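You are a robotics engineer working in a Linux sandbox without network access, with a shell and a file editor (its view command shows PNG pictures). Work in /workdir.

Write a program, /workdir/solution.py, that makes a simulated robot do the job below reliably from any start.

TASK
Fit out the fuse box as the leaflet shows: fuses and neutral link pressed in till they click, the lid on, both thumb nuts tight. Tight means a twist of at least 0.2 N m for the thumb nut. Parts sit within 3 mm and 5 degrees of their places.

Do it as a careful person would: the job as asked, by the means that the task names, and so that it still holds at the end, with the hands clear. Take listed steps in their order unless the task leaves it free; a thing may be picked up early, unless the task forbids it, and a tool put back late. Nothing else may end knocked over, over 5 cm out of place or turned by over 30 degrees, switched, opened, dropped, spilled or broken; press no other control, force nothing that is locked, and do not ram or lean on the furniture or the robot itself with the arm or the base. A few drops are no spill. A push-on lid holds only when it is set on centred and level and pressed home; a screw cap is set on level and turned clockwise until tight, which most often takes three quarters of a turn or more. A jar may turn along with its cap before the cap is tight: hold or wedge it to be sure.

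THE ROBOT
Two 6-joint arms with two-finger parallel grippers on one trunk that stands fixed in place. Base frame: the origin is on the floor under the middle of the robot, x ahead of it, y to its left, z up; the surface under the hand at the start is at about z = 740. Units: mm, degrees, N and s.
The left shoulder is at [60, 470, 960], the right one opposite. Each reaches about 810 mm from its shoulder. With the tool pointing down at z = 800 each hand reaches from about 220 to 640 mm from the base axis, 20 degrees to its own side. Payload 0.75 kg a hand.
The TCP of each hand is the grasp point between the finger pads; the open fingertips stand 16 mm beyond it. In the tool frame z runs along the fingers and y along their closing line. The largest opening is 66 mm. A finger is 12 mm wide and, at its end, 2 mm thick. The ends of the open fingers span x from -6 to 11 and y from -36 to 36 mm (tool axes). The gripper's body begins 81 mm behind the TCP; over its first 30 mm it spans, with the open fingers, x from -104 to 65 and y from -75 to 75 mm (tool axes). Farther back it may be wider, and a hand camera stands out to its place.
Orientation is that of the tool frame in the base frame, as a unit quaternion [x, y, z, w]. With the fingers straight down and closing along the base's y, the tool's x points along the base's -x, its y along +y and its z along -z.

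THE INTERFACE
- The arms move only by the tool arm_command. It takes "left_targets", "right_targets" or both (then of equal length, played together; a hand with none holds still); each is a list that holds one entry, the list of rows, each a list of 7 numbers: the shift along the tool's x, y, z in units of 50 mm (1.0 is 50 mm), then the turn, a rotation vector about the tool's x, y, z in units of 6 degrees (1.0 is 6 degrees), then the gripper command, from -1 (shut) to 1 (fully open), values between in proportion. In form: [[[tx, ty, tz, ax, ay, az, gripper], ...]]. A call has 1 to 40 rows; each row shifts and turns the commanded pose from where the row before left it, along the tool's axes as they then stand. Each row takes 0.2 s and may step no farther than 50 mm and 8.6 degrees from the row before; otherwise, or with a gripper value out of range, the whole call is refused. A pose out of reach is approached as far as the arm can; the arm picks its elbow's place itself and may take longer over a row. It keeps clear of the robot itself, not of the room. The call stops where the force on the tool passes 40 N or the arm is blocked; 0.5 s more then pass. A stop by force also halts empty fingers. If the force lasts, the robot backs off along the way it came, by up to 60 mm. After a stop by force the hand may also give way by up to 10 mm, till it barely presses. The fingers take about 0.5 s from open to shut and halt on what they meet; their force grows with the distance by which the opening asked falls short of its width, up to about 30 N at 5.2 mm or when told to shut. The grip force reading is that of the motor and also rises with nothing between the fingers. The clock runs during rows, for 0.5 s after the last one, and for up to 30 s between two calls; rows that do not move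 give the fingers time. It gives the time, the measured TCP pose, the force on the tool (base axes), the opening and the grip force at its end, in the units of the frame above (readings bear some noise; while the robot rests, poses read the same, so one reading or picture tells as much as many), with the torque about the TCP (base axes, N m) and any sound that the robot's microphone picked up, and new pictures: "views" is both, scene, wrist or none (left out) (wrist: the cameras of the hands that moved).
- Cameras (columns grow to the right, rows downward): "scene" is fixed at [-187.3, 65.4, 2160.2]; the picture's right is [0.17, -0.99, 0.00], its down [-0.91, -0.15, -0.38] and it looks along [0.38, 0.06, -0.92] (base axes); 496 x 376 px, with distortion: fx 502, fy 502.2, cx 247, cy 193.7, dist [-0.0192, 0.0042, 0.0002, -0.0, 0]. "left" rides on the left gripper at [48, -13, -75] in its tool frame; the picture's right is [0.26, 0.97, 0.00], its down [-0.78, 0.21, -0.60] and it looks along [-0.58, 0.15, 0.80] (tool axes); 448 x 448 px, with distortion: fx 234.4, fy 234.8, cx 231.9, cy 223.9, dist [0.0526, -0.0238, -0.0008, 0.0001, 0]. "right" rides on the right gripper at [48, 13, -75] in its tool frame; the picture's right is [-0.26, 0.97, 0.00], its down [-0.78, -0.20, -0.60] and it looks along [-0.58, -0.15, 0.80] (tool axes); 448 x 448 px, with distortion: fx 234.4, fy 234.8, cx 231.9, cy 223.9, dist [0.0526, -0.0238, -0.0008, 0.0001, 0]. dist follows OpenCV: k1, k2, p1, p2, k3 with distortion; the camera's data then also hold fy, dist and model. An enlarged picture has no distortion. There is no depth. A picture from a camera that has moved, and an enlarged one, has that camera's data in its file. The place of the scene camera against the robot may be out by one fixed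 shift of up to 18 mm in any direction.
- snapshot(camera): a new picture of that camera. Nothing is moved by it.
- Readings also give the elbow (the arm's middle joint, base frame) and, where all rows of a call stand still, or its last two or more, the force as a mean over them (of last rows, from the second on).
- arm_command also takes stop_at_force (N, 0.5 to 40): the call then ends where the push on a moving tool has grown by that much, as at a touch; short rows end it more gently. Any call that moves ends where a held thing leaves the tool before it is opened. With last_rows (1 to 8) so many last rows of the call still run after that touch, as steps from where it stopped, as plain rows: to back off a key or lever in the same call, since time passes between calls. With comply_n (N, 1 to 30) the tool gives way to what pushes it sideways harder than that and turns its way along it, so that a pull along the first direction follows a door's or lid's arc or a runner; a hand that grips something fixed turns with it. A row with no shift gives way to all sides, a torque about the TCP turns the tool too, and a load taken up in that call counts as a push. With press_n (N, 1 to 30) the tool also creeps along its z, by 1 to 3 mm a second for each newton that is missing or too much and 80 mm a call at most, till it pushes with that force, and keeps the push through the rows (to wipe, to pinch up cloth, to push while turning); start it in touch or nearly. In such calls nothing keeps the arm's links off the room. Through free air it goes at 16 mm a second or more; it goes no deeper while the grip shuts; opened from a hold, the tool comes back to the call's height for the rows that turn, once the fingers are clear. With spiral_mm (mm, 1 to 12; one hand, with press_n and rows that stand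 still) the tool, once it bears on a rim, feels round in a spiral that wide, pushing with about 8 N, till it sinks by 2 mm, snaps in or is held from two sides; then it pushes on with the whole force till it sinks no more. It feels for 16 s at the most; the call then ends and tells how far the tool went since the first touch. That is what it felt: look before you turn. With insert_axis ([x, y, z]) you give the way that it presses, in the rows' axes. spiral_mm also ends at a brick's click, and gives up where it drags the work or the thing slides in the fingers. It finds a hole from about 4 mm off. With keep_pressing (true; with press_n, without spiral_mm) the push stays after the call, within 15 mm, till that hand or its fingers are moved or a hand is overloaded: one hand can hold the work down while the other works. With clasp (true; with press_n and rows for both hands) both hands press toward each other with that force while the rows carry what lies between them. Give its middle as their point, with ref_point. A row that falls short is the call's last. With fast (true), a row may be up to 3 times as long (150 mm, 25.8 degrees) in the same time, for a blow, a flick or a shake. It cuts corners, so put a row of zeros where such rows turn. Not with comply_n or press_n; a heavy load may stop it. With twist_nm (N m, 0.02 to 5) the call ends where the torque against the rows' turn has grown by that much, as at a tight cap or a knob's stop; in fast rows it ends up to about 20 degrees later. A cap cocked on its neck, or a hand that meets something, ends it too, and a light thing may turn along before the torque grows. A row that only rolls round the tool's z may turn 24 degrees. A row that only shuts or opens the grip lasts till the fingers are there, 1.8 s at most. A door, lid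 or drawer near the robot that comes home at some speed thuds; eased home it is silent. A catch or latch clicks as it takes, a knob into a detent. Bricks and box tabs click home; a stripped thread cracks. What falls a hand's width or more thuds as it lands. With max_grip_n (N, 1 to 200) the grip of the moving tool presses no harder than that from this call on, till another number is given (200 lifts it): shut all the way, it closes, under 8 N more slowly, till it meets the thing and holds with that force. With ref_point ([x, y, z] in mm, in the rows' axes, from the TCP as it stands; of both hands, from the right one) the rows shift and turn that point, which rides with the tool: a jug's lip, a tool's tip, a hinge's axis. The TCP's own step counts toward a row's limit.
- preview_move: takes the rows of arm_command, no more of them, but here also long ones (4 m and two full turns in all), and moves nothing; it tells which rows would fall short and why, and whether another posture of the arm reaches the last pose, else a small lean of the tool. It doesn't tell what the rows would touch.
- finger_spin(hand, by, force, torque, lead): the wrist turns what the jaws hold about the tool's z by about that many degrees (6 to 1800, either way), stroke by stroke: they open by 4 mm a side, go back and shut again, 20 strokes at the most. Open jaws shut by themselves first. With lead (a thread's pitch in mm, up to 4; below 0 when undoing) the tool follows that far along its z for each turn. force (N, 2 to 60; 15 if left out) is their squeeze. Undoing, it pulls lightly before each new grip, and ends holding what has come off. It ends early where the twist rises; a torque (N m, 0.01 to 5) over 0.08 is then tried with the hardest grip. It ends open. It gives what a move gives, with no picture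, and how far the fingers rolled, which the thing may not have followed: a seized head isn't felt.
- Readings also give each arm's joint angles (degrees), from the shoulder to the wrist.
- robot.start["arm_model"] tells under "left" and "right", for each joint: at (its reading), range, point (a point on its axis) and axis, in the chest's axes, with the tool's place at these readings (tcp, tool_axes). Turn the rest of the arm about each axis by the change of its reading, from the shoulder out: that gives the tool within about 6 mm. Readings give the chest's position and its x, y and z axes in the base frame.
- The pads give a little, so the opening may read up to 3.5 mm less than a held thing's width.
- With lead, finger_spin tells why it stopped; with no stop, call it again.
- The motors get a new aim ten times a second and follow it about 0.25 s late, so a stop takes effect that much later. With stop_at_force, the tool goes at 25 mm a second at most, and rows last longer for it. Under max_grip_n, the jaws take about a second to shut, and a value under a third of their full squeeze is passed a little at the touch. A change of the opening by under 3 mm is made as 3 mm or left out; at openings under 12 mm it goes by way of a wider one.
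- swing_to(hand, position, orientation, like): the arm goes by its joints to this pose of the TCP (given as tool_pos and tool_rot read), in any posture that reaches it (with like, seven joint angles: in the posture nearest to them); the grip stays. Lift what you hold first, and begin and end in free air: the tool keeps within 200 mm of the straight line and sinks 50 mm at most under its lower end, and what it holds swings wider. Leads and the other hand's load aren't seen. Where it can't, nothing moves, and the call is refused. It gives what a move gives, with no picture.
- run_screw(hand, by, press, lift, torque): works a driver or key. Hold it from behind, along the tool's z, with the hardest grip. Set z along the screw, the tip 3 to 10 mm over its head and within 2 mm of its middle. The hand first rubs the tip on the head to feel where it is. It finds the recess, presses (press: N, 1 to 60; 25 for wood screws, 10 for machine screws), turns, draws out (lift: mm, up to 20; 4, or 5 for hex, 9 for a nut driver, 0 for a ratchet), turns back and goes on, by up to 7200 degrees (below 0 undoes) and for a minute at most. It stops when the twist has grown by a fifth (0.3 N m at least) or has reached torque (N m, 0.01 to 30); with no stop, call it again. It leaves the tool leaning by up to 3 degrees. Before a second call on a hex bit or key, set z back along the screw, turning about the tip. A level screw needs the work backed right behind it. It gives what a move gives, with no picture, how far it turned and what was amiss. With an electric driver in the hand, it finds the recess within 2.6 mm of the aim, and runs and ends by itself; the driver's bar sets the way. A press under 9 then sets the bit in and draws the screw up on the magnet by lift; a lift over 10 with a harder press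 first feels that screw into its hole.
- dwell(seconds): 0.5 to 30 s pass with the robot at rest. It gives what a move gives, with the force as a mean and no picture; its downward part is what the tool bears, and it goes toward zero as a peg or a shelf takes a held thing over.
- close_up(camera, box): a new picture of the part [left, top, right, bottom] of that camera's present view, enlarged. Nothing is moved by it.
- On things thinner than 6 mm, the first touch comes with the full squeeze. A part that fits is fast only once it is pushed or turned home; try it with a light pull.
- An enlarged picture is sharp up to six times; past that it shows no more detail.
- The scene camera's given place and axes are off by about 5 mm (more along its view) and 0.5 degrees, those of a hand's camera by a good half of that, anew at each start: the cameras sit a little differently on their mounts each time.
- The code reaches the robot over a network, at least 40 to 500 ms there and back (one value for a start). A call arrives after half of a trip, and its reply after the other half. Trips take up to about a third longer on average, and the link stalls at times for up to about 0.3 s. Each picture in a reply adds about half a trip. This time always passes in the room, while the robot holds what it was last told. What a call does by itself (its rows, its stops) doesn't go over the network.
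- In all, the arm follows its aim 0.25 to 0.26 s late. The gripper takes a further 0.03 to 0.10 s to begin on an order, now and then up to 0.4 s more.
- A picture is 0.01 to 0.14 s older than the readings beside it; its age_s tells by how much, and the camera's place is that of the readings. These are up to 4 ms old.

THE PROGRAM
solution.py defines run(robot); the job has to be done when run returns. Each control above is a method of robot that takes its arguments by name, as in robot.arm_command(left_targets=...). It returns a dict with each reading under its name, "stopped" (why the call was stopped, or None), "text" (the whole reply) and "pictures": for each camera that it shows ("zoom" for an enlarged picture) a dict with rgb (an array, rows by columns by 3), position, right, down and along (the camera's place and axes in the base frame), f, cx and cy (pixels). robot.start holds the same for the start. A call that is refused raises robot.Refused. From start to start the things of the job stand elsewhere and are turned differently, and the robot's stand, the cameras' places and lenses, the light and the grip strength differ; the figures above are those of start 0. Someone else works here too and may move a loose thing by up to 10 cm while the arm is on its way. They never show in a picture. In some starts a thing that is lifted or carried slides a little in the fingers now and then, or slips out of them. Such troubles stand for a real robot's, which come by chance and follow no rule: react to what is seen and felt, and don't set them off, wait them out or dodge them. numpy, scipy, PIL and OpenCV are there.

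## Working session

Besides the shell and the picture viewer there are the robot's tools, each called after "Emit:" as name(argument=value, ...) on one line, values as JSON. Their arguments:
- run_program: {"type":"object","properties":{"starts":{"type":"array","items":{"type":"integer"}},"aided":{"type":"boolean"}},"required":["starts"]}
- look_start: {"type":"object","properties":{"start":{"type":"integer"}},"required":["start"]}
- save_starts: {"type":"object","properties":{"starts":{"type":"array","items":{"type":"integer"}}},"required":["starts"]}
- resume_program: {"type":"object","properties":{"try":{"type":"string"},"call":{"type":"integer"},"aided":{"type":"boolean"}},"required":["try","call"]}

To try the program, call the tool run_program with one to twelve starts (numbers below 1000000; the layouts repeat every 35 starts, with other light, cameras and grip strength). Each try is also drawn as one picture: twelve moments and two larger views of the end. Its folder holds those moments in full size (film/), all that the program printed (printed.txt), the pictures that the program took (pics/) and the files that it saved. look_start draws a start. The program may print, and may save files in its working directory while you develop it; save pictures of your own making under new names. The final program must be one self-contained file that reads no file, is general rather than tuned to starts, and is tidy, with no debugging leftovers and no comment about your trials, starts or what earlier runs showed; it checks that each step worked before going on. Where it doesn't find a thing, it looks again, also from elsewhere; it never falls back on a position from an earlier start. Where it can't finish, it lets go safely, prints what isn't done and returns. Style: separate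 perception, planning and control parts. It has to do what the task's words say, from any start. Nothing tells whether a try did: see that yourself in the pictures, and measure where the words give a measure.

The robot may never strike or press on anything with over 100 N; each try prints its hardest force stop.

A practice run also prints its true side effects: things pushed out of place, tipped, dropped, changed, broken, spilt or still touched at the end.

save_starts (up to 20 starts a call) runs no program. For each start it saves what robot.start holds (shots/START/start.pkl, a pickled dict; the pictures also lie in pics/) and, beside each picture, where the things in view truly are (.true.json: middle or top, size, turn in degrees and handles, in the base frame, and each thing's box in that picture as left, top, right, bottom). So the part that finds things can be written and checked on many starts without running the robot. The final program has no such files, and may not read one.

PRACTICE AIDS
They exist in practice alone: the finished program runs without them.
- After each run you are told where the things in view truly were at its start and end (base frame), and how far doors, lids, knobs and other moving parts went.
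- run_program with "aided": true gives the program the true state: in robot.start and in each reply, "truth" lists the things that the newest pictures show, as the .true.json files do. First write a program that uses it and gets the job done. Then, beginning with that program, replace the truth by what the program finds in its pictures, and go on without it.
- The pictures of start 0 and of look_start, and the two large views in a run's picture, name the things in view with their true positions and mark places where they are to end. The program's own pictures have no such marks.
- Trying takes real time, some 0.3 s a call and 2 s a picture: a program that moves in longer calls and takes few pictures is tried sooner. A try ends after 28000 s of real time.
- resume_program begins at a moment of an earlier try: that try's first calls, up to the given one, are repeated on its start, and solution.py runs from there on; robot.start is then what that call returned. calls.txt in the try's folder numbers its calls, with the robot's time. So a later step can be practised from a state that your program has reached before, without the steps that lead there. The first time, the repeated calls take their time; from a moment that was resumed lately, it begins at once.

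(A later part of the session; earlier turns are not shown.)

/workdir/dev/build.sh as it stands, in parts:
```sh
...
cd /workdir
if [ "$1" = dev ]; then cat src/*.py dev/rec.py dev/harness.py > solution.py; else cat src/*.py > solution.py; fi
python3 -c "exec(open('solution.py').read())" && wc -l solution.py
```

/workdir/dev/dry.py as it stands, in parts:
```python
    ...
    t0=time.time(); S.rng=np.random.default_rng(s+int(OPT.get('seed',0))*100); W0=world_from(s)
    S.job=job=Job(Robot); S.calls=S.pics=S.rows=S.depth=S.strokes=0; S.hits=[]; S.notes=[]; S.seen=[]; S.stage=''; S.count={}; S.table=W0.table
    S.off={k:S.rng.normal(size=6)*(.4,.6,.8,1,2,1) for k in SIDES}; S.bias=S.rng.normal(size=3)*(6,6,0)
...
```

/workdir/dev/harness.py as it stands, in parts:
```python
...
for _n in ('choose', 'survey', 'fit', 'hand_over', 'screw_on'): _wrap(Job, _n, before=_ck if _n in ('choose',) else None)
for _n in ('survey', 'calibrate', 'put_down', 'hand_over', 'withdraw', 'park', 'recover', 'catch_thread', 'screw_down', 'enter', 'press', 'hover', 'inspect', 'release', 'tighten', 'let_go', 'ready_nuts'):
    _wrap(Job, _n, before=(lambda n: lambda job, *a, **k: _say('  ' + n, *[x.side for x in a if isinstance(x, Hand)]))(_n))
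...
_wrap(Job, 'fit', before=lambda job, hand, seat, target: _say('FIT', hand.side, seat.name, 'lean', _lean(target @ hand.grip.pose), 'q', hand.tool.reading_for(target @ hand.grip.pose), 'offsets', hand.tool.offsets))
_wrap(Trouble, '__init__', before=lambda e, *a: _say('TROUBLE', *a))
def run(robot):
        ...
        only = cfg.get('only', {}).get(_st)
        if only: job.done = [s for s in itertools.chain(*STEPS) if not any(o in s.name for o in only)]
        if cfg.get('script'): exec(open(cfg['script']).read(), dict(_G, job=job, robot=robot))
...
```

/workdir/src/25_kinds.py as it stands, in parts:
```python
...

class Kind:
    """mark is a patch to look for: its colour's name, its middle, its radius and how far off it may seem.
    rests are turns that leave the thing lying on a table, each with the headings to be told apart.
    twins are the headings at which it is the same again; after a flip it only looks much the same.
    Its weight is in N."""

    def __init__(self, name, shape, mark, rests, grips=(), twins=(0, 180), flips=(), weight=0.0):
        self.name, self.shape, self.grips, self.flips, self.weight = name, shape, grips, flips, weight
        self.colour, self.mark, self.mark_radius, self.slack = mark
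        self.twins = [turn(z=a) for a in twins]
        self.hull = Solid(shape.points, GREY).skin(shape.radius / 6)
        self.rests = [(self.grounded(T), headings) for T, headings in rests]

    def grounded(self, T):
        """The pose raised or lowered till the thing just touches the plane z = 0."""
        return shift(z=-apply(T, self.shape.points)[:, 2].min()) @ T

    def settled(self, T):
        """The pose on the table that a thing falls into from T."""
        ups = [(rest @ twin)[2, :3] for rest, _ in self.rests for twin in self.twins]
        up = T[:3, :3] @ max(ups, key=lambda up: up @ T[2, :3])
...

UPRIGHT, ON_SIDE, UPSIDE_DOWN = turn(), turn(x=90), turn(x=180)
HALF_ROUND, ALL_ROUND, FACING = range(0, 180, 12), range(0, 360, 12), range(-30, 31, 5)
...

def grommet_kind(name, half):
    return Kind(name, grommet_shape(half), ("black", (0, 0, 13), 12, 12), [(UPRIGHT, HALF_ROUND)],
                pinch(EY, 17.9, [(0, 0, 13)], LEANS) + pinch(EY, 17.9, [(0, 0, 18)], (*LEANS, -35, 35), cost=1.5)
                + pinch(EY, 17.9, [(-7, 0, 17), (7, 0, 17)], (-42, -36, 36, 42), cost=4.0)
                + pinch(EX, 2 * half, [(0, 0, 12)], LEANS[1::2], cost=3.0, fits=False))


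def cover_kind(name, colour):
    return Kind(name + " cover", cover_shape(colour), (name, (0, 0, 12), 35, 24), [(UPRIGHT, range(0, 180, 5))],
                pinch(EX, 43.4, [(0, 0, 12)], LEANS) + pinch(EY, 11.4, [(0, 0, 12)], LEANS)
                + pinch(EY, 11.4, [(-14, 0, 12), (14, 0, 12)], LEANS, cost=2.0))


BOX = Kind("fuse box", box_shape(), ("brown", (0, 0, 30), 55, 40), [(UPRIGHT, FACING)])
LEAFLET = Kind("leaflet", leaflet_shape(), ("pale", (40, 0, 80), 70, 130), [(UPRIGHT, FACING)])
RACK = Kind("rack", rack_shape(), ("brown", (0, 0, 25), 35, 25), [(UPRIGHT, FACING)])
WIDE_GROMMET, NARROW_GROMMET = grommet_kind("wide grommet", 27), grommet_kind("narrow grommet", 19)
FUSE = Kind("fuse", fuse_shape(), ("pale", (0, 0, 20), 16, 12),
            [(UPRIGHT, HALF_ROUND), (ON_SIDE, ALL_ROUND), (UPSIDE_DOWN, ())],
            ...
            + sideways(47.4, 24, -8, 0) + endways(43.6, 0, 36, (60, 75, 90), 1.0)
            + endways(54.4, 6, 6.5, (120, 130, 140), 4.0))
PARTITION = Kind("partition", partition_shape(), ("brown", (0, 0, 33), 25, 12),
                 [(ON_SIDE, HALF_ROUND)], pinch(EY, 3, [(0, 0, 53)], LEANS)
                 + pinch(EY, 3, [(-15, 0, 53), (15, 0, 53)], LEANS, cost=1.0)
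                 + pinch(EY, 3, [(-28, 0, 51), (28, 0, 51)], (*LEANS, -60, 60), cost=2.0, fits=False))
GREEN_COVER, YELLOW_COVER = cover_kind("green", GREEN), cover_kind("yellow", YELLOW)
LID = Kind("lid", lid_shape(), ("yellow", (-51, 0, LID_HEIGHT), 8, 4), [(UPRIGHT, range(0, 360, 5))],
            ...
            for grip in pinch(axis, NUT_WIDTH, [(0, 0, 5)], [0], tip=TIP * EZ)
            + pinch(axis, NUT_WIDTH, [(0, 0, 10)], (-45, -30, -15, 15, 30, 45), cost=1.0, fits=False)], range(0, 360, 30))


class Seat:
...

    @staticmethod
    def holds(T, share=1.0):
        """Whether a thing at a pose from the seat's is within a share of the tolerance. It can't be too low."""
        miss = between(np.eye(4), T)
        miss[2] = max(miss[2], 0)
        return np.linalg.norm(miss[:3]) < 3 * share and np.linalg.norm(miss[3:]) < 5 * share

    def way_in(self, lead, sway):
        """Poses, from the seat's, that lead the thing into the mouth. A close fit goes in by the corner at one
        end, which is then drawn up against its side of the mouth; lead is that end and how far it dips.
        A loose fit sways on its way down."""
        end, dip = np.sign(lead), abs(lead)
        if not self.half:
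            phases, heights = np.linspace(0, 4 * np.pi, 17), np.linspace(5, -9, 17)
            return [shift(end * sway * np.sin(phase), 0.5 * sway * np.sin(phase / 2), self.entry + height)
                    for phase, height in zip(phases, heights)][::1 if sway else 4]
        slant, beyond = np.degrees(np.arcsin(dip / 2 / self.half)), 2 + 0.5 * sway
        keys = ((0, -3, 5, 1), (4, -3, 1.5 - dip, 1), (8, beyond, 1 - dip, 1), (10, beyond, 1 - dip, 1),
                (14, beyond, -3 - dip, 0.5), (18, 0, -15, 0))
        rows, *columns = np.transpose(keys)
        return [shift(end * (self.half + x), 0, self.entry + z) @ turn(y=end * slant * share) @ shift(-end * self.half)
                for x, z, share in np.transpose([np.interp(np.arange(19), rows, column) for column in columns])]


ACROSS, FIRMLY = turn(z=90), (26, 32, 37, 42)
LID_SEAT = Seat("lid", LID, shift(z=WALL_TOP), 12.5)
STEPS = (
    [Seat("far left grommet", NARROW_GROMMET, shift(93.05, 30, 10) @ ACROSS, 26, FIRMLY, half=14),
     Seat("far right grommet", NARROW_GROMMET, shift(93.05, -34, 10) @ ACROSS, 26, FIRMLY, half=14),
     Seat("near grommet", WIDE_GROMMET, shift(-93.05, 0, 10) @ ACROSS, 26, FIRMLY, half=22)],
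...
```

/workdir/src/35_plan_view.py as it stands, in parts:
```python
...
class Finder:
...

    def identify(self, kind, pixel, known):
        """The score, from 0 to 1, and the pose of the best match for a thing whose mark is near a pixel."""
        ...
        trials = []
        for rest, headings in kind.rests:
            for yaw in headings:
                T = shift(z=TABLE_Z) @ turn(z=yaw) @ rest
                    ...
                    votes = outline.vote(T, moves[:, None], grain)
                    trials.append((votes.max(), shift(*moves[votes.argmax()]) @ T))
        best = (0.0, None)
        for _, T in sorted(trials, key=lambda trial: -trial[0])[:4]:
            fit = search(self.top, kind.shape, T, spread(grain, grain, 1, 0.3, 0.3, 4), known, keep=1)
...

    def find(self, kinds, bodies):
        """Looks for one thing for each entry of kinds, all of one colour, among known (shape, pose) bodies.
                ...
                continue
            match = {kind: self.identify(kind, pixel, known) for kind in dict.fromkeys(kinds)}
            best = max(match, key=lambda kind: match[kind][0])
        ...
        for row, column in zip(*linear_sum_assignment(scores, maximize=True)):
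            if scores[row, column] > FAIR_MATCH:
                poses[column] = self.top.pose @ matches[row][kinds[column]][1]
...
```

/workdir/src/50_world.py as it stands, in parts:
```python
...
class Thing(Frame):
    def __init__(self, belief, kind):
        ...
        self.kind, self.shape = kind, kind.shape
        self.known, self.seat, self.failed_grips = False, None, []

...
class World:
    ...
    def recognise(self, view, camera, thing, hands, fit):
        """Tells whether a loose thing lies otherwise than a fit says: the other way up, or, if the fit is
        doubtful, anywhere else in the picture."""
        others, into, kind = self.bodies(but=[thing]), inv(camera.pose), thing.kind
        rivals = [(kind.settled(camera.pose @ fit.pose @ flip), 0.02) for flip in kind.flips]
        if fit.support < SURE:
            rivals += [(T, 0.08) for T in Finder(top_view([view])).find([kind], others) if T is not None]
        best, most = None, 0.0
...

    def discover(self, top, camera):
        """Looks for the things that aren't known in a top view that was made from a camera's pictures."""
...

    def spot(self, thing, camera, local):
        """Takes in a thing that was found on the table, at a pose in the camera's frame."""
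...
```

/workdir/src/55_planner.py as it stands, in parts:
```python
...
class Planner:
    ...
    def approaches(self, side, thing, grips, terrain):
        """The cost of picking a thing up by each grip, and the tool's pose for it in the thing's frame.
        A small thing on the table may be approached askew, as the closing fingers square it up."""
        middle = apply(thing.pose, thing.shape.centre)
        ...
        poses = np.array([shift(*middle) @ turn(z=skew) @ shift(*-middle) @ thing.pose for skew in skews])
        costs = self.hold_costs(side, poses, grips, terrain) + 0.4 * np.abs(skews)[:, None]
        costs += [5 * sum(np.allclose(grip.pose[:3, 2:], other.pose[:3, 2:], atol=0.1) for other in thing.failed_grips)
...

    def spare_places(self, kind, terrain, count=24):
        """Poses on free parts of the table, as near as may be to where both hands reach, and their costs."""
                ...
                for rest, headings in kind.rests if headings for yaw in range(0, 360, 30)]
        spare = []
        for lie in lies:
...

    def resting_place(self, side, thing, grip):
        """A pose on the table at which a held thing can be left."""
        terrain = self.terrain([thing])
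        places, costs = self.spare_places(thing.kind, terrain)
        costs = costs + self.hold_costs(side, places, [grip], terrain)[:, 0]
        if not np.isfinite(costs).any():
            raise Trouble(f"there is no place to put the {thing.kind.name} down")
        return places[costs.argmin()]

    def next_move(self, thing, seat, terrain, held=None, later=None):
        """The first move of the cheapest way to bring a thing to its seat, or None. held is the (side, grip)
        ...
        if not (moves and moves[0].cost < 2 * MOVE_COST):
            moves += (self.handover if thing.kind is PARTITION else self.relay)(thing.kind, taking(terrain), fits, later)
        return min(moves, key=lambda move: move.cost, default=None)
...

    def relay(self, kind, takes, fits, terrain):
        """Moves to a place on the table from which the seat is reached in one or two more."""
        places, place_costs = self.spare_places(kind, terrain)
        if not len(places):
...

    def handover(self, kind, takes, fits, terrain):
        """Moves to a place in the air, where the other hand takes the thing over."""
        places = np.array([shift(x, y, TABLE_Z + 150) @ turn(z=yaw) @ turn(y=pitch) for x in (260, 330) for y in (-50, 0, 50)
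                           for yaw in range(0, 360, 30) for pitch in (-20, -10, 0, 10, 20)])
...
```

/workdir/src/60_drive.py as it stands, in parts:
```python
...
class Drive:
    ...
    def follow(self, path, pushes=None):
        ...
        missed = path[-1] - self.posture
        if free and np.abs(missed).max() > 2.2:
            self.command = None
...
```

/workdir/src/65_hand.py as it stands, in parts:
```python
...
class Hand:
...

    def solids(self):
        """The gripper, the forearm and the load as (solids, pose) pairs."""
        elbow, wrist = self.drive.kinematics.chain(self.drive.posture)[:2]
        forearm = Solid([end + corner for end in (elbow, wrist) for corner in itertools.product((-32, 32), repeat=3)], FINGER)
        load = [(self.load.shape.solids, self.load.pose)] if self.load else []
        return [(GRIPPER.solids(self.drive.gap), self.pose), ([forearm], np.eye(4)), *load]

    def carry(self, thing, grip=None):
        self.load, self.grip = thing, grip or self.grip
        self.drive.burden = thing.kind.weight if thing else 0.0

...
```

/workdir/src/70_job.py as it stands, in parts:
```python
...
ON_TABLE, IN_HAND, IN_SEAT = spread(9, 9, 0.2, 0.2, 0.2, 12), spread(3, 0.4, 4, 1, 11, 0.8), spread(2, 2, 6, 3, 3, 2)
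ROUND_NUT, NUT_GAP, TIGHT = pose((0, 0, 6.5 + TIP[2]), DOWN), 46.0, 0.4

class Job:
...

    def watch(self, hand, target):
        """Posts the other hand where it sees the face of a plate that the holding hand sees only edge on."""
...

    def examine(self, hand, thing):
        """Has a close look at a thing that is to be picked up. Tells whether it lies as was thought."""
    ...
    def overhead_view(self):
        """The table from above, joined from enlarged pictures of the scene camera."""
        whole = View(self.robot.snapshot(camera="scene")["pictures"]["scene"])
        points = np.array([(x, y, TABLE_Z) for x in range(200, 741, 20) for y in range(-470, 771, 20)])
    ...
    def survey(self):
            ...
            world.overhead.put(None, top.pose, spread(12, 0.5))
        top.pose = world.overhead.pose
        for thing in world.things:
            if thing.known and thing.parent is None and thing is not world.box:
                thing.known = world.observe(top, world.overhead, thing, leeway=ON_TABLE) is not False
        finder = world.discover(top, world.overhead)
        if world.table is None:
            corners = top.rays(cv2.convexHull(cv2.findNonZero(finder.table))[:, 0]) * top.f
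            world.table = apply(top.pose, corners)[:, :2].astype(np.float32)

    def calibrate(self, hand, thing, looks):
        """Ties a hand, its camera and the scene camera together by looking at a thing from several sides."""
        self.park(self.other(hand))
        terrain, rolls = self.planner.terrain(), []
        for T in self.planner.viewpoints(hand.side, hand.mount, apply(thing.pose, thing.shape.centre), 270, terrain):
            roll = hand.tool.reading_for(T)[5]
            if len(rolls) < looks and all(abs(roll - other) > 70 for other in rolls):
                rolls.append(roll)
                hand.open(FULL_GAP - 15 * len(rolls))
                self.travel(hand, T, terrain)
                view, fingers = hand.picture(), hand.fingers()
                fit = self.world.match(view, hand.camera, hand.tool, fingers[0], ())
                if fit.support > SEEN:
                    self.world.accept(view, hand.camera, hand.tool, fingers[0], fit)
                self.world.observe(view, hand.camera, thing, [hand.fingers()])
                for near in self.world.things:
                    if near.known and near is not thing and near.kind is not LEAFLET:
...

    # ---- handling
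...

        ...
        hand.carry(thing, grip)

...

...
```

```bash
cd /workdir && cat > tmp/e.py <<'E'
import sys; sys.path.insert(0,'dev')
from ed import *
K='src/25_kinds.py'
span(K,'class Kind:','    def grounded(self, T):','''class Kind:
    """mark is a patch to look for: its colour's name, its middle, its radius and how far off it may seem.
    rests are turns that leave the thing lying on a table, each with the headings to be told apart; in those
    of falls it lies only after a fall. twins are the headings at which it is the same again; after a flip
    it only looks much the same. Its weight is in N."""

    def __init__(self, name, shape, mark, rests, grips=(), twins=(0, 180), falls=(), flips=(), weight=0.0):
        self.name, self.shape, self.grips, self.flips, self.weight = name, shape, grips, flips, weight
        self.colour, self.mark, self.mark_radius, self.slack = mark
        self.twins = [turn(z=a) for a in twins]
        self.hull = Solid(shape.points, GREY).skin(shape.radius / 6)
        self.rests, self.falls = ([(self.grounded(T), headings) for T, headings in lies] for lies in (rests, falls))

    def lies(self, fallen):
        return self.rests + self.falls * fallen

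''')
sub(K,'for rest, _ in self.rests for twin in self.twins]','for rest, _ in self.lies(True) for twin in self.twins]')
sub(K,'UPRIGHT, ON_SIDE, UPSIDE_DOWN = turn(), turn(x=90), turn(x=180)','UPRIGHT, ON_SIDE, ON_END, UPSIDE_DOWN = turn(), turn(x=90), turn(y=90), turn(x=180)')
span(K,'def grommet_kind','BOX = Kind','''def grommet_kind(name, half):
    return Kind(name, grommet_shape(half), ("black", (0, 0, 13), 12, 12), [(UPRIGHT, HALF_ROUND)],
                pinch(EY, 17.9, [(0, 0, 13)], LEANS) + pinch(EY, 17.9, [(0, 0, 18)], (*LEANS, -35, 35), cost=1.5)
                + pinch(EY, 17.9, [(-7, 0, 17), (7, 0, 17)], (-42, -36, 36, 42), cost=4.0)
                + pinch(EX, 2 * half, [(0, 0, 12)], LEANS[1::2], cost=3.0, fits=False)
                + pinch(EX, 2 * half, [(0, 0, 13)], (-90, -50, -45, 45, 50, 90), cost=3.0, fits=False)
                + sideways(25.5, 12.75, 0, 0), falls=[(ON_SIDE, HALF_ROUND), (ON_END, HALF_ROUND)])


def cover_kind(name, colour):
    return Kind(name + " cover", cover_shape(colour), (name, (0, 0, 12), 35, 24), [(UPRIGHT, range(0, 180, 5))],
                pinch(EX, 43.4, [(0, 0, 12)], LEANS) + pinch(EY, 11.4, [(0, 0, 12)], LEANS)
                + pinch(EY, 11.4, [(-14, 0, 12), (14, 0, 12)], LEANS, cost=2.0)
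                + pinch(EX, 43.4, [(0, 0, 15)], (-104, -56, -50, 50, 56, 104), cost=2.0, fits=False),
                falls=[(turn(x=104.4), range(0, 360, 5))])


''')
sub(K,'''            + endways(54.4, 6, 6.5, (120, 130, 140), 4.0))''','''            + endways(54.4, 6, 6.5, (120, 130, 140), 4.0) + pinch(EY, 21.6, [(0, 0, 14)], (160, 180, 200), fits=False),
            falls=[(UPSIDE_DOWN, HALF_ROUND)])''')
sub(K,'''                 [(ON_SIDE, HALF_ROUND)], pinch(EY, 3, [(0, 0, 53)], LEANS)''','''                 [(UPRIGHT, HALF_ROUND)], pinch(EY, 3, [(0, 0, 53)], LEANS)''')
sub(K,'''(*LEANS, -60, 60), cost=2.0, fits=False))
GREEN''','''(*LEANS, -60, 60), cost=2.0, fits=False),
                 falls=[(ON_SIDE, HALF_ROUND)])
GREEN''')
sub(K,'''(-45, -30, -15, 15, 30, 45), cost=1.0, fits=False)], range(0, 360, 30))''','''(-45, -30, -15, 15, 30, 45), cost=1.0, fits=False)]
           + pinch(EX, NUT_WIDTH, [(0, 0, 12)], (-135, -90, 90, 135, 180), cost=1.0, fits=False), range(0, 360, 30),
           [(turn(x=49.8), range(0, 360, 20)), (ON_SIDE, range(0, 360, 20)), (UPSIDE_DOWN, [0])])''')

V='src/35_plan_view.py'
sub(V,'''    def identify(self, kind, pixel, known):''','''    def identify(self, kind, pixel, known, fallen):''')
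sub(V,'''        for rest, headings in kind.rests:
            for yaw in headings:''','''        for index, (rest, headings) in enumerate(kind.lies(fallen)):
            for yaw in headings:''')
sub(V,'''trials.append((votes.max(), shift(*moves[votes.argmax()]) @ T))
        best = (0.0, None)
        for _, T in sorted(trials, key=lambda trial: -trial[0])[:4]:''','''trials.append((votes.max(), index, shift(*moves[votes.argmax()]) @ T))
        best, tried = (0.0, None), []
        for _, index, T in sorted(trials, key=lambda trial: -trial[0]):
            if len(tried) >= 4 and tried.count(index) >= 2 * fallen:
                continue
            tried.append(index)''')
sub(V,'''    def find(self, kinds, bodies):''','''    def find(self, kinds, bodies, fallen=False, least=FAIR_MATCH):''')
sub(V,'self.identify(kind, pixel, known) for','self.identify(kind, pixel, known, fallen) for')
sub(V,'if scores[row, column] > FAIR_MATCH:','if scores[row, column] > least:')

W='src/50_world.py'
sub(W,'self.known, self.seat, self.failed_grips = False, None, []','self.known, self.fallen, self.seat, self.failed_grips = False, False, None, []')
sub(W,'''        """Tells whether a loose thing lies otherwise than a fit says: the other way up, or, if the fit is
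        doubtful, anywhere else in the picture."""''','''        """Tells whether a loose thing lies otherwise than a fit says: the other way up, or, if the fit is
        doubtful or the thing has fallen, anyhow and anywhere in the picture."""''')
sub(W,'''        if fit.support < SURE:
            rivals += [(T, 0.08) for T in Finder(top_view([view])).find([kind], others) if T is not None]''','''        if fit.support < SURE or thing.fallen:
            rivals += [(T, 0.08) for T in Finder(top_view([view])).find([kind], others, thing.fallen) if T is not None]''')
span(W,'    def discover(self, top, camera):','    def spot(self','''    def discover(self, top, camera, hands, least=FAIR_MATCH):
        """Looks for the things that aren't known in a top view that was made from a camera's pictures."""
        finder = Finder(top)
        for group in self.groups:
            missing = [thing for thing in group if not thing.known]
            if missing:
                poses = finder.find([thing.kind for thing in missing], self.bodies() + hands,
                                    any(thing.fallen for thing in missing), least)
                for thing, T in zip(missing, poses):
                    if T is not None:
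                        self.spot(thing, camera, inv(camera.pose) @ T)
        return finder

''')

P='src/55_planner.py'
sub(P,'+ 0.4 * np.abs(skews)[:, None]','+ 0.8 * np.abs(skews)[:, None]')
sub(P,'''        A small thing on the table may be approached askew, as the closing fingers square it up."""''','''        If need be, a small thing on the table is approached askew."""''')
span(P,'    def spare_places(self, kind, terrain, count=24):','        spare = []','''    def spare_places(self, kind, rests, terrain, count=24):
        """Poses on free parts of the table, as near as may be to where both hands reach, and their costs."""
        spots = np.array(list(itertools.product(range(220, 620, 10), range(-400, 640, 10))))
        room = terrain.room(self.world.table)
        lies = [turn(z=yaw) @ pose(-apply(rest, kind.shape.centre) * (1, 1, 0)) @ rest
                for rest, headings in rests if headings for yaw in range(0, 360, 30)]
''')
span(P,'    def resting_place(self','    def next_move(','''    def resting_place(self, side, thing, grip):
        """A pose on the table at which a held thing can be left, or None."""
        terrain = self.terrain([thing])
        places, costs = self.spare_places(thing.kind, thing.kind.lies(thing.fallen), terrain)
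        costs = costs + self.hold_costs(side, places, [grip], terrain)[:, 0] + 10 * (places[:, 2, 2] < 0.99)
        return places[costs.argmin()] if np.isfinite(costs).any() else None

''')
sub(P,'(self.handover if thing.kind is PARTITION else self.relay)(thing.kind, taking(terrain), fits, later)','(self.handover if thing.kind is PARTITION else self.relay)(thing, taking(terrain), fits, later)')
sub(P,'''    def relay(self, kind, takes, fits, terrain):
        """Moves to a place on the table from which the seat is reached in one or two more."""
        places, place_costs = self.spare_places(kind, terrain)''','''    def relay(self, thing, takes, fits, terrain):
        """Moves to a place on the table from which the seat is reached in one or two more."""
        kind = thing.kind
        places, place_costs = self.spare_places(kind, kind.lies(thing.fallen), terrain)''')
sub(P,'''    def handover(self, kind, takes, fits, terrain):
        """Moves to a place in the air, where the other hand takes the thing over."""
''','''    def handover(self, thing, takes, fits, terrain):
        """Moves to a place in the air, where the other hand takes the thing over."""
        kind = thing.kind
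''')

D='src/60_drive.py'
sub(D,'''        if free and np.abs(missed).max() > 2.2:''','''        if free and np.linalg.norm(between(self.tool, self.kinematics.forward(path[-1])) * (1, 1, 1, 4, 4, 4)) > 24:''')

H='src/65_hand.py'
span(H,'    def solids(self):','    def carry(self','''    def solids(self):
        """The gripper, the arm's links and the load as (solids, pose) pairs."""
        arm = self.drive.kinematics
        elbow, wrist = arm.chain(self.drive.posture)[:2]
        links = [Solid([end + corner for end in ends for corner in itertools.product((-half, half), repeat=3)], FINGER, 0)
                 for ends, half in (((arm.shoulder, elbow), 60), ((elbow, wrist), 32))]
        load = [(self.load.shape.solids, self.load.pose)] if self.load else []
        return [(GRIPPER.solids(self.drive.gap), self.pose), (links, np.eye(4)), *load]

''')

J='src/70_job.py'
sub(J,'''ROUND_NUT, NUT_GAP''','''SWEEP = np.array([(250, 600), (280, 330), (550, 560), (550, 250), (280, 60), (550, -20), (280, -250), (550, -280)])
ROUND_NUT, NUT_GAP''')
span(J,'    def watch(self, hand, target):','    def examine(','''    def peer(self, hand, point, distance, way=-EZ):
        """Takes an empty hand to where its camera has a point in view. Tells whether there is such a place."""
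        terrain = self.terrain(hand)
        tools = self.planner.viewpoints(hand.side, hand.mount, point, distance, terrain, way)
        if len(tools):
            hand.open(FULL_GAP)
            self.travel(hand, tools[0], terrain)
        return len(tools) > 0

    def watch(self, hand, target):
        """Posts the other hand where it sees the face of a plate that the holding hand sees only edge on."""
        watcher, middle = self.other(hand), apply(target, hand.load.shape.centre) + 25 * EZ
        across = target[:3, 1] * np.sign(target[:3, 1] @ (middle - watcher.drive.kinematics.shoulder))
        watcher.watching = self.peer(watcher, middle, 250, unit(across - 0.7 * EZ))

''')
span(J,'        top.pose = world.overhead.pose','    def calibrate(','''        top.pose = world.overhead.pose
        arms = [(Shape(solids, 50.0), T) for hand in self.hands.values() for solids, T in hand.solids()]
        for thing in world.things:
            if thing.known and thing.parent is None and thing is not world.box:
                thing.known = world.observe(top, world.overhead, thing, arms, ON_TABLE) is not False
        finder = world.discover(top, world.overhead, arms)
        if world.table is None:
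            corners = top.rays(cv2.convexHull(cv2.findNonZero(finder.table))[:, 0]) * top.f
            world.table = apply(top.pose, corners)[:, :2].astype(np.float32)

    def sweep(self):
        """Looks over the table with the hands' cameras while a thing is missing, first where it was last."""
        world, spots = self.world, list(SWEEP)
        for least in [GOOD_MATCH] * len(SWEEP):
            missing = [thing for thing in world.things if not thing.known]
            if not missing:
                break
            if missing[0].pose[2, 3] > 0:
                spots.sort(key=lambda spot: np.linalg.norm(spot - missing[0].pose[:2, 3]))
            spot = spots.pop(0)
            hand = self.hands["left" if spot[1] > 0 else "right"]
            self.park(self.other(hand))
            if self.peer(hand, np.r_[spot, TABLE_Z], 290):
                view = hand.picture()
                world.observe(view, hand.camera, world.box, self.fingers())
                world.discover(top_view([view]), hand.camera, self.fingers(), least)

''')
span(J,'    def grasp(self, hand, thing, grip):','    def release(self','''    def grasp(self, hand, thing, grip):
        """Shuts the fingers on a thing. They centre it, and square it up unless they stay too far apart."""
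        offset = between(np.eye(4), inv(thing.pose @ grip.pose) @ hand.pose)
        excess = hand.shut() - grip.width
        if not -5 < excess < 4.5 or hand.drive.gap < 0.3:
            raise Trouble(f"the fingers didn't close on the {thing.kind.name}")
        askew = np.clip(excess / 2.5, 0, 1)
        thing.put(hand.tool, inv(grip.pose @ nudge(np.eye(4), offset * (1, 0, 1, askew, 1, askew))),
                  spread(1.0, 0.6 + askew, 1.0, 1.5 + 3 * askew, 2.0, 1.2 + 3 * askew))
        hand.carry(thing, grip)

    def check_load(self, hand):
        """Looks at how the thing sits in the fingers now. Tells whether it was seen."""
        thing = hand.load
        if not hand.holds():
            raise Trouble(f"the {thing.kind.name} has left the fingers")
        pivot = lever(thing.local[:3, 3] - TIP + 6 * EZ)
        thing.doubt(pivot @ spread(0.3, 0.1, 0.3, 0.2, 0.6, 0.2) @ pivot.T)
        return any(self.look(hand, thing, times * pivot @ IN_HAND @ pivot.T) for times in (1, 5))

''')
span(J,'    def put_down(self, hand, target):','    def hand_over(','''    def put_down(self, hand, target):
        """Sets the held thing down on the table."""
        thing = hand.load
        self.go_above(hand, shift(z=30) @ target @ inv(thing.local))
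        seen = self.check_load(hand)
        T = target @ inv(thing.local)
        free = hand.lower(shift(z=6) @ T, 22.0)
        hand.line(shift(z=-3.5) @ T if free else hand.pose, 2.5, 0)
        self.release(hand, hand.grip.to_take, None)
        thing.doubt(spread(1.5, 1.5, 3, 4, 4, 2))
        thing.rest()
        thing.fallen |= not (seen and free)
        self.withdraw(hand)

''')
span(J,'''            seen = self.look(hand, thing, IN_SEAT)
            print(seat.name, seen''','''        thing.seat = seat

    def hover''','''            if not seat.clicks:
                self.inspect(hand, seat, thing, miss)
''')
sub(J,'''    def hover(self, hand, goal, offset):''','''    def inspect(self, hand, seat, thing, miss):
        """Makes sure that a thing sits in its seat, with a second look from elsewhere if it seems not to."""
        seen = self.look(hand, thing, IN_SEAT)
        if not (seen and seat.holds(miss())) and self.peer(hand, apply(thing.pose, thing.shape.centre), 130 + thing.shape.radius):
            seen = self.look(hand, thing, 4 * IN_SEAT)
        print(seat.name, seen, np.round(between(np.eye(4), miss()), 1))
        if seen is False and thing.kind is not PARTITION:
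            self.lose(thing)
        if not (thing.known and seat.holds(miss())):
            raise Trouble(f"the {thing.kind.name} doesn't sit in its place")

    def hover(self, hand, goal, offset):''')
sub(J,'''        self.go_above(hand, shift(z=15) @ goal(offset))
        self.check_load(hand)
''','''        self.go_above(hand, shift(z=15) @ goal(offset))
        if not self.check_load(hand) and hand.load.kind is not PARTITION:
            raise Trouble(f"the {hand.load.kind.name} has shifted in the fingers")
''')
span(J,'''    @staticmethod
    def lose(thing):''','    # ---- the steps','''    @staticmethod
    def lose(thing):
        thing.known, thing.fallen, thing.seat = False, True, None
        thing.ride(None)

    def recover(self):
        """Gets the hands free after a step went wrong, and takes stock. A partition is kept in the hand, as
        it wouldn't stand on the table."""
        for hand in self.hands.values():
            if hand.parked:
                continue
            if hand.load and not hand.holds():
                self.lose(hand.load)
                hand.carry(None)
            if hand.load is None and hand.drive.jaws < -0.99:
                hand.open(max(hand.drive.gap + 7, 14))
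            self.withdraw(hand)
        self.unload(but=PARTITION)
        if not self.held():
            self.survey()
            self.sweep()

    def unload(self, but=None):
        for thing, (side, grip) in self.held().items():
            place = None if thing.kind is but else self.planner.resting_place(side, thing, grip)
            if place is not None:
                self.put_down(self.hands[side], place)

''')
sub(J,'''        self.calibrate(self.hands["left"], self.world.box, 3)
''','''        self.calibrate(self.hands["left"], self.world.box, 3)
        self.sweep()
''')
sub(J,'''        for thing, (side, grip) in self.held().items():
            self.put_down(self.hands[side], self.planner.resting_place(side, thing, grip))
        for hand''','''        self.unload()
        for hand''')
sub(J,'''        for least in [GOOD_MATCH] * len(SWEEP):
''','''        while spots:
''')
sub(J,'self.fingers(), least)','self.fingers(), GOOD_MATCH)')
E
python3 tmp/e.py && dev/build.sh dev && cat dev/logs.py dev/core.py dev/show.py
```

```text
2427 solution.py
import pickle, cv2, glob, numpy as np
def load(run):
    if not run.startswith('/'):
        run = (glob.glob(f'/workdir/runs/{run}') or sorted(glob.glob(f'/workdir/runs/{run}*')))[-1]
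    out=[]
    with open(run+'/log.pkl','rb') as f:
        while True:
            try: out.append(pickle.load(f))
            except EOFError: break
    return out
def pic(p):
    p=dict(p)
    if p['rgb'].ndim<3: p['rgb']=cv2.imdecode(p['rgb'],1)[...,::-1].copy()
    return p
import glob, sys, os
sys.path.insert(0,'/workdir/dev')
for _f in sorted(glob.glob('/workdir/src/*.py')):
    exec(compile(open(_f).read(), _f, 'exec'))
from logs import load, pic
import json, pickle
from PIL import Image
np.set_printoptions(precision=2, suppress=True, linewidth=170)
def ldpic(f):
    f=f[:-4] if f.endswith('.png') else f
    if not f.startswith('/'): 
        r,n=f.split('/'); f=sorted(glob.glob(f'/workdir/runs/{r}*/pics/{n}*.png'))[0][:-4]
    z=json.load(open(f+'.json')); z['rgb']=np.array(Image.open(f+'.png').convert('RGB')); return z
def overlay(view, items, scale=1.5, gain=1.0, text=None, others=None):
    im=cv2.resize(np.clip(view.rgb*float(gain),0,255).astype(np.uint8),None,fx=scale,fy=scale,interpolation=cv2.INTER_CUBIC)
    for k,(shape,T) in enumerate(items):
        o=Outline(view,shape,T,items[:k]+items[k+1:]+list(others or []),3000)
        if not len(o): continue
        _,px,ac=o.place(T); off,q=o.measure(T,3)
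        for p,a,e,qq in zip(px,ac,off,q):
            p=(p+0.5)*scale-0.5
            cv2.circle(im,(int(p[0]*16),int(p[1]*16)),12,(0,255,0) if abs(e)<1.5 and qq>0.3 else (255,0,255),-1,cv2.LINE_AA,4)
    if text: cv2.putText(im,text,(4,16),0,0.5,(255,255,0),1,cv2.LINE_AA)
    return im
def grid(ims,cols,out='/workdir/tmp/a.png'):
    w=max(i.shape[1] for i in ims); h=max(i.shape[0] for i in ims); rows=(len(ims)+cols-1)//cols
    S=np.zeros((h*rows,w*cols,3),np.uint8)
    for k,i in enumerate(ims): S[k//cols*h:k//cols*h+i.shape[0],k%cols*w:k%cols*w+i.shape[1]]=i
    Image.fromarray(S).save(out)
def bundle(make, p, free, obs, poses, priors=None, reaches=(6,4,3,2,2), psig=3.0, known_ground=True, verbose=True):
    """obs: list of dict(view, g=pose index, arg=make argument, others, pre=fixed transform before pose, post=after). priors: {g:(T,cov)}"""
    from scipy.spatial import cKDTree
    p=dict(p); poses=list(poses); n=len(free); p0=dict(p); priors=priors or {}
    for reach in reaches:
        cache={}
        blocks=[]
        for ob in obs:
            arg=ob.get('arg'); mk=(lambda q:make(q)) if arg is None else (lambda q:make(q,arg))
            if arg not in cache:
                sh=mk(p); Ds=[]
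                for k in free:
                    a=mk({**p,k:p[k]+0.02})
                    d,ix=cKDTree(np.c_[a.sample,a.first+a.second]).query(np.c_[sh.sample,sh.first+sh.second])
                    D=a.sample[ix]-sh.sample; D-=np.sum(D*sh.tangent,1)[:,None]*sh.tangent; D[np.linalg.norm(D,axis=1)>0.3]=0; Ds.append(D)
                cache[arg]=sh,Ds
            sh,Ds=cache[arg]; v=ob['view']; pre=ob.get('pre',np.eye(4)); T=pre@poses[ob['g']]
            o=Outline(v,sh,T,ob.get('others',()),4000,known_ground)
            if len(o)<8: continue
            off,q=o.measure(T,reach*ob.get('rs',1)); J=o.jacobian(T)@reframe(pre[:3,:3]); _,px,ac=o.place(T)
            Jp=np.array([np.sum((v.project(apply(T,o.point+D[o.index]))-px)*ac,1)/0.02 for D in Ds]).reshape(n,len(o)).T
            blocks.append((ob['g'],off,q*o.weight*ob.get('w',1),J,Jp,ob.get('rs',1)))
        m=n+6*len(poses); x=np.zeros(m)
        for sc in (reach,0.5*reach,0.35*reach,0.35*reach):
            H=np.diag(np.r_[np.full(n,1/psig**2),np.tile(np.repeat(1/np.square([30,10.]),3),len(poses))]); g=np.zeros(m)
            g[:n]=np.array([p0[k]-p[k] for k in free])/psig**2
            for i,(T0,cov) in priors.items():
                ix=n+6*i+np.arange(6); I=np.linalg.inv(cov); H[np.ix_(ix,ix)]+=I; g[ix]-=I@between(T0,poses[i])
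            for i,off,w,J,Jp,rs in blocks:
                ix=np.r_[np.arange(n),n+6*i+np.arange(6)]; A=np.c_[Jp,J]
                w=w/(1+((off-A@x[ix])/sc/rs)**2)**2
                H[np.ix_(ix,ix)]+=A.T*w@A; g[ix]+=A.T@(w*off)
            x=np.linalg.solve(H,g)
        for j,k in enumerate(free): p[k]+=x[j]
        poses=[nudge(T,x[n+6*i:n+6*i+6]) for i,T in enumerate(poses)]
    sd=np.sqrt(np.diag(np.linalg.inv(H)))[:n]
    if verbose: print(', '.join(f'{k}={p[k]:.2f}'+(f'(±{s:.1f})' if s>0.15 else '') for k,s in zip(free,sd)))
    return p,poses
def tool(r,side): return pose(r[side+'_tool_pos'],Rotation.from_quat(r[side+'_tool_rot']).as_matrix())
"""show.py RUN CALL[,CALL..] [scale] [x0 y0 x1 y1] : hand-camera pictures with the fitted models; prints truth"""
from core import *
run=sys.argv[1]; calls=[int(c) for c in sys.argv[2].split(',')]; sc=float(sys.argv[3]) if len(sys.argv)>3 else 1.5
crop=[int(v) for v in sys.argv[4:8]] if len(sys.argv)>7 else None
L=load(run); kinds={k.name:k for k in globals().values() if isinstance(k,Kind)}
ims=[]
for c in calls:
    rep=[r for n,name,kw,r in L if n==c and r.get('pictures')][0]
    v=View(pic(list(rep['pictures'].values())[0]))
    notes=[kw for n,name,kw,r in L if n==c and name=='note:match']
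    items={}
    for kw in notes:
        nm=kw['name'].split('#')[0]
        if nm!='fingers': items[kw['name']]=(kinds[nm].shape,kw['fit'])
    oth=[]
    if notes:
        kw=notes[-1]; oth=[(finger_shape(g),inv(kw['camera'])@T) for T,g in kw['tools'].values()]
    for raw in ((True,False) if os.environ.get('RAW') else (False,)):
        im=overlay(v,[] if raw else list(items.values()),sc,float(os.environ.get('GAIN',1.2)),str(c),oth)
        if crop: im=im[int(crop[1]*sc):int(crop[3]*sc),int(crop[0]*sc):int(crop[2]*sc)]
        ims.append(im)
grid(ims,int(os.environ.get('COLS',2)))
```

```bash
cd /workdir/dev && cat > t24.py <<'E'
"""arm silhouettes over the overhead picture"""
from ck import *
ims=[]
for run,n in (('022_start18',502),('022_start9',179)):
    job=ck(run,n); L=load(run)
    v=[View(pic(r['pictures']['scene'])) for k,name,kw,r in L if name=='snapshot' and kw['camera']=='scene' and k<=n][-1]
    into=inv(v.pose); t0=__import__('time').time()
    arms=[(Shape(s,50.0),into@T) for h in job.hands.values() for s,T in h.solids()]; print(__import__('time').time()-t0)
    m=silhouette(v,arms); im=cv2.resize(v.rgb,None,fx=1.4,fy=1.4); m=cv2.resize(m.astype(np.uint8),None,fx=1.4,fy=1.4)
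    cv2.drawContours(im,cv2.findContours(m,cv2.RETR_LIST,cv2.CHAIN_APPROX_NONE)[0],-1,(255,255,0),1); ims.append(im)
grid(ims,2)
E
python3 t24.py
cat > t25.py <<'E'
"""Finder scores in hand views taken from afar: each thing removed in turn. true = found within 15 mm"""
from ck import *
import time
for run in sys.argv[1:]:
    n0=min(int(f.split('ck_')[1].split('_')[0]) for f in glob.glob(f'/workdir/runs/{run}/ck_*'))
    job=ck(run,n0); W=job.world; L=load(run); out=[]
    for k,name,kw,r in L:
        if k<n0 and name=='snapshot' and kw['camera']!='scene':
            note=[a for kk,nm,a,_ in L if kk==k and nm=='note:match'][-1]
            v=View(pic(r['pictures'][kw['camera']])); v.pose=note['camera']; T,g=note['tools'][kw['camera']]
            fing=(finger_shape(g),T); v.hidden=silhouette(v,[(fing[0],inv(v.pose)@T)],8); top=top_view([v]); F=Finder(top)
            for th in W.things:
                if not th.kind.grips or th.kind is PARTITION or not th.known: continue
                px=top.project(apply(inv(top.pose)@th.pose,th.shape.centre)).astype(int); vis=top.shows(px) and top.covered[px[1],px[0]]
                known=[(s,F.into@P) for s,P in W.bodies([th])+[fing]]
                res=[F.identify(th.kind,p,known,False) for p in F.patches(th.kind,known,3)]
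                tr=[s for s,P in res if P is not None and np.linalg.norm(apply(top.pose@P,th.shape.centre)-apply(th.pose,th.shape.centre))<20]
                fa=[s for s,P in res if P is not None and np.linalg.norm(apply(top.pose@P,th.shape.centre)-apply(th.pose,th.shape.centre))>=20]
                if vis: out.append(('T',th.kind.name.split()[-1],max(tr,default=0),int(np.linalg.norm(th.pose[:3,3]-v.pose[:3,3]))))
                out.append(('F',th.kind.name.split()[-1],max(fa,default=0),0))
    for nm in sorted({o[1] for o in out}):
        print(run[-7:],nm,'T',' '.join(f'{o[2]:.2f}/{o[3]}' for o in out if o[:2]==('T',nm)),'| F max %.2f'%max(o[2] for o in out if o[:2]==('F',nm)),flush=True)
E
(OMP_NUM_THREADS=1 timeout 500 python3 t25.py 022_start8 > ../tmp/d1.txt 2>&1 & OMP_NUM_THREADS=1 timeout 500 python3 t25.py 022_start13 > ../tmp/d2.txt 2>&1; wait); cat ../tmp/d1.txt ../tmp/d2.txt
```

```text
0.012016773223876953
_start8 cover T 0.58/289 | F max 0.27
_start8 fuse T 0.46/362 0.45/394 0.39/430 0.53/411 0.42/384 | F max 0.25
_start8 grommet T 0.68/335 0.69/313 0.75/305 0.75/288 0.66/358 0.67/393 0.42/348 0.67/390 | F max 0.68
_start8 lid T 0.14/455 | F max 0.10
_start8 link T  | F max 0.03
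_start8 nut T 0.66/349 | F max 0.63
start13 cover T 0.65/303 | F max 0.00
start13 fuse T 0.55/291 0.51/317 0.46/277 0.13/289 0.52/398 0.46/445 0.34/378 | F max 0.57
start13 grommet T 0.68/342 0.24/348 0.69/373 0.37/360 0.52/320 0.67/341 | F max 0.27
start13 lid T 0.16/424 | F max 0.09
start13 link T 0.45/305 0.44/516 | F max 0.14
start13 nut T 0.76/303 0.60/355 0.74/305 0.69/345 0.64/362 0.56/375 | F max 0.74Traceback (most recent call last):
  File "/workdir/dev/t24.py", line 5, in <module>
    job=ck(run,n); L=load(run)
  File "/workdir/dev/ck.py", line 15, in ck
    f=glob.glob(f'/workdir/runs/{run}/ck_{n}_*.pkl')[0]; c=constants()
      ~~~~~~~~~~~~~~~~~~~~~~~~~~~~~~~~~~~~~~~~~~~~~~^^^
IndexError: list index out of range
```

View /workdir/tmp/a.png

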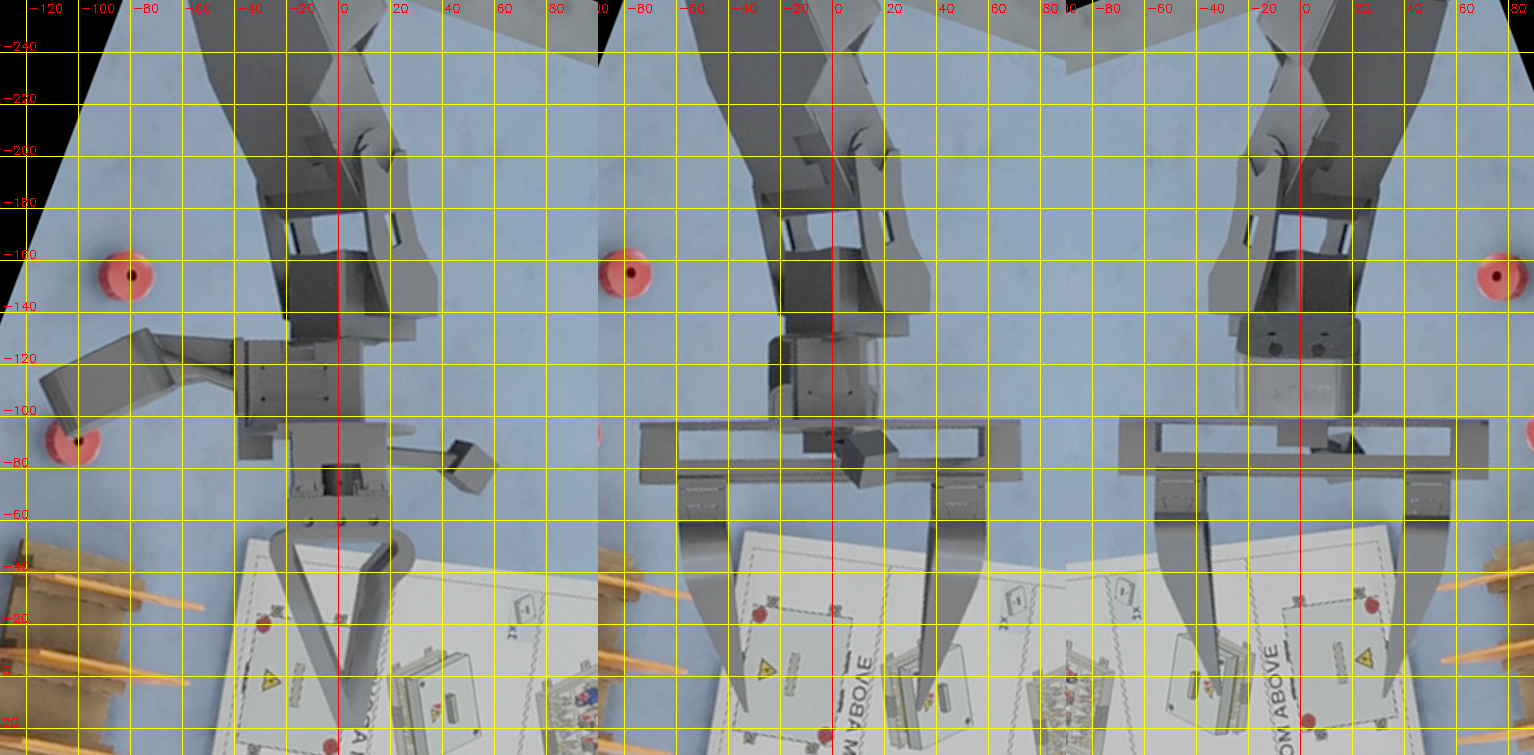

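```bash
cd /workdir && sed -i 's/self.fingers(), GOOD_MATCH)/self.fingers(), 1.2 * FAIR_MATCH)/' src/70_job.py && cd dev && ls ../runs/022_start9/ck_1[78]* && sed -i "s/('022_start9',179)/('022_start8',167)/" t24.py && python3 t24.py
```

```text
../runs/022_start9/ck_180_413.7.pkl
0.012165546417236328
0.011636972427368164
```

View /workdir/tmp/a.png

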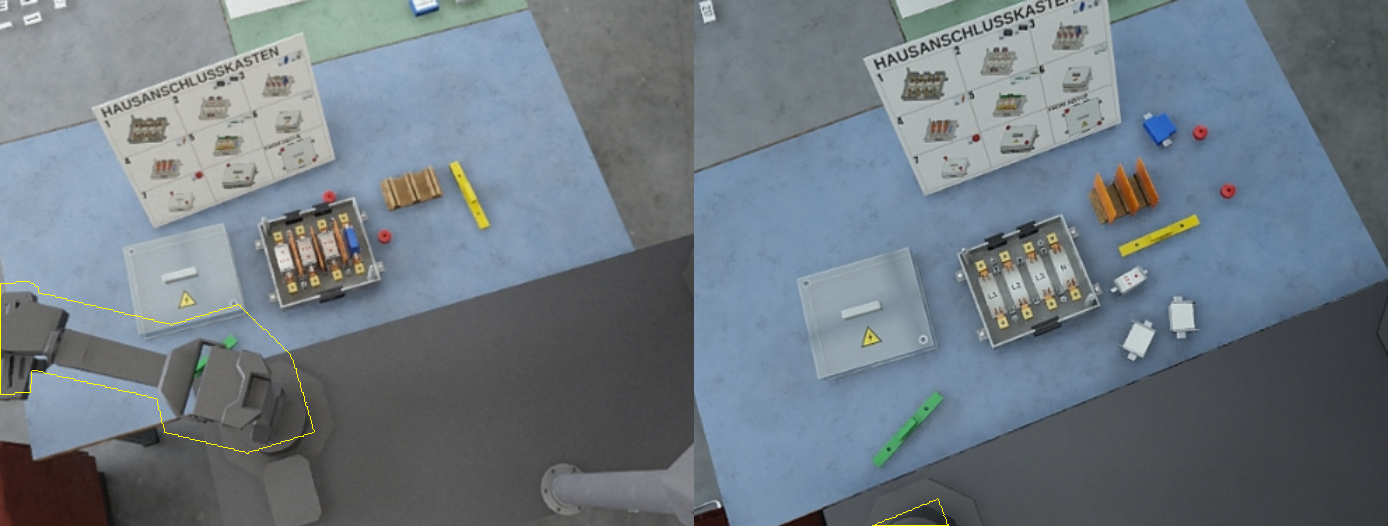

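```bash
cd /workdir && sed -i 's/((arm.shoulder, elbow), 60)/((arm.shoulder, elbow), 50)/' src/65_hand.py && cat > tmp/e.py <<'E'
import sys; sys.path.insert(0,'dev')
from ed import *
sub('dev/harness.py','''_wrap(Trouble, '__init__',''','''def _maybe_drop(job, hand, T):
    D = _S.get('drops')
    if hand.load and D and D[0][0] in hand.load.kind.name:
        _, axis, deg = D.pop(0); ter = job.terrain(hand); thing = hand.load
        if axis == 'seat':
            P = shift(*deg) @ T
            P = job.clear_above(hand, P, ter, range(0, 70, 5))
        else:
            ax = thing.pose[:3, 'xyz'.index(axis)]
            for d, up, s in itertools.product((deg, 0.75 * deg, 0.5 * deg, 0), (50, 80, 110), SIGNS):
                P = nudge(hand.pose, np.r_[0, 0, up, s * d * ax])
                if hand.reaches(P) and strain(hand.tool.reading_for(P)) < 30 and ter.level(P, hand.bulk())[0] >= 4: break
            _say('TEST DROP', thing.kind.name, axis, s * d, up)
        job.travel(hand, P, ter)
        hand.drive.set_jaws(66); hand.drive.set_jaws(0)
        raise Trouble('test drop')
_wrap(Job, 'go_above', before=_maybe_drop)
_wrap(World, 'spot', after=lambda r, w, t, *a: _say('  SPOT', _name(w, t), apply(t.pose, t.shape.centre), 'up', t.pose[2, :3], 'yaw %.0f' % heading(t.pose)) if t.fallen or _S['robot'].n > 16 else None)
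_wrap(Trouble, '__init__',''')
sub('dev/harness.py',"""        if only: job.done""","""        _S['drops'] = cfg.get('drop', {}).get(_st)
        if only: job.done""")
sub('dev/harness.py',"'let_go', 'ready_nuts'):","'let_go', 'ready_nuts', 'sweep', 'peer', 'unload'):")
sub('dev/dry.py',"S.job=job=Job(Robot);","Job.sweep=lambda job:None; S.job=job=Job(Robot);")
E
python3 tmp/e.py && dev/build.sh dev && cat > dev/cfg.json <<'E'
{"only":{"0":["grommet"],"1":["link","L1"],"18":["cover"],"10":["lid","nut"]},
 "drop":{"0":[["narrow","x",70],["narrow","y",75],["wide","x",60]],"1":[["fuse","x",60],["link","x",70],["link","y",60]],"18":[["green","x",70],["yellow","y",30]],"10":[["nut","x",60],["nut","y",80],["nut","y",30]]}}
E
cd dev; (OMP_NUM_THREADS=1 python3 dry.py 5 > ../tmp/d1.txt 2>&1 & OMP_NUM_THREADS=1 python3 dry.py slip=0.1 tumble=60 7 > ../tmp/d2.txt 2>&1; wait); cat ../tmp/d1.txt ../tmp/d2.txt
```

```text
2446 solution.py
5 box [473. 100.] 80s calls 611 pics 165 rows 5053 {'survey': 1, 'take': 24, 'hand_over': 3} done 15 
   notes [] 
   hits []
7 box [423. 200.] 77s calls 597 pics 162 rows 4841 {'survey': 1, 'take': 24, 'hand_over': 2} done 15 
   notes [] 
   hits []
```

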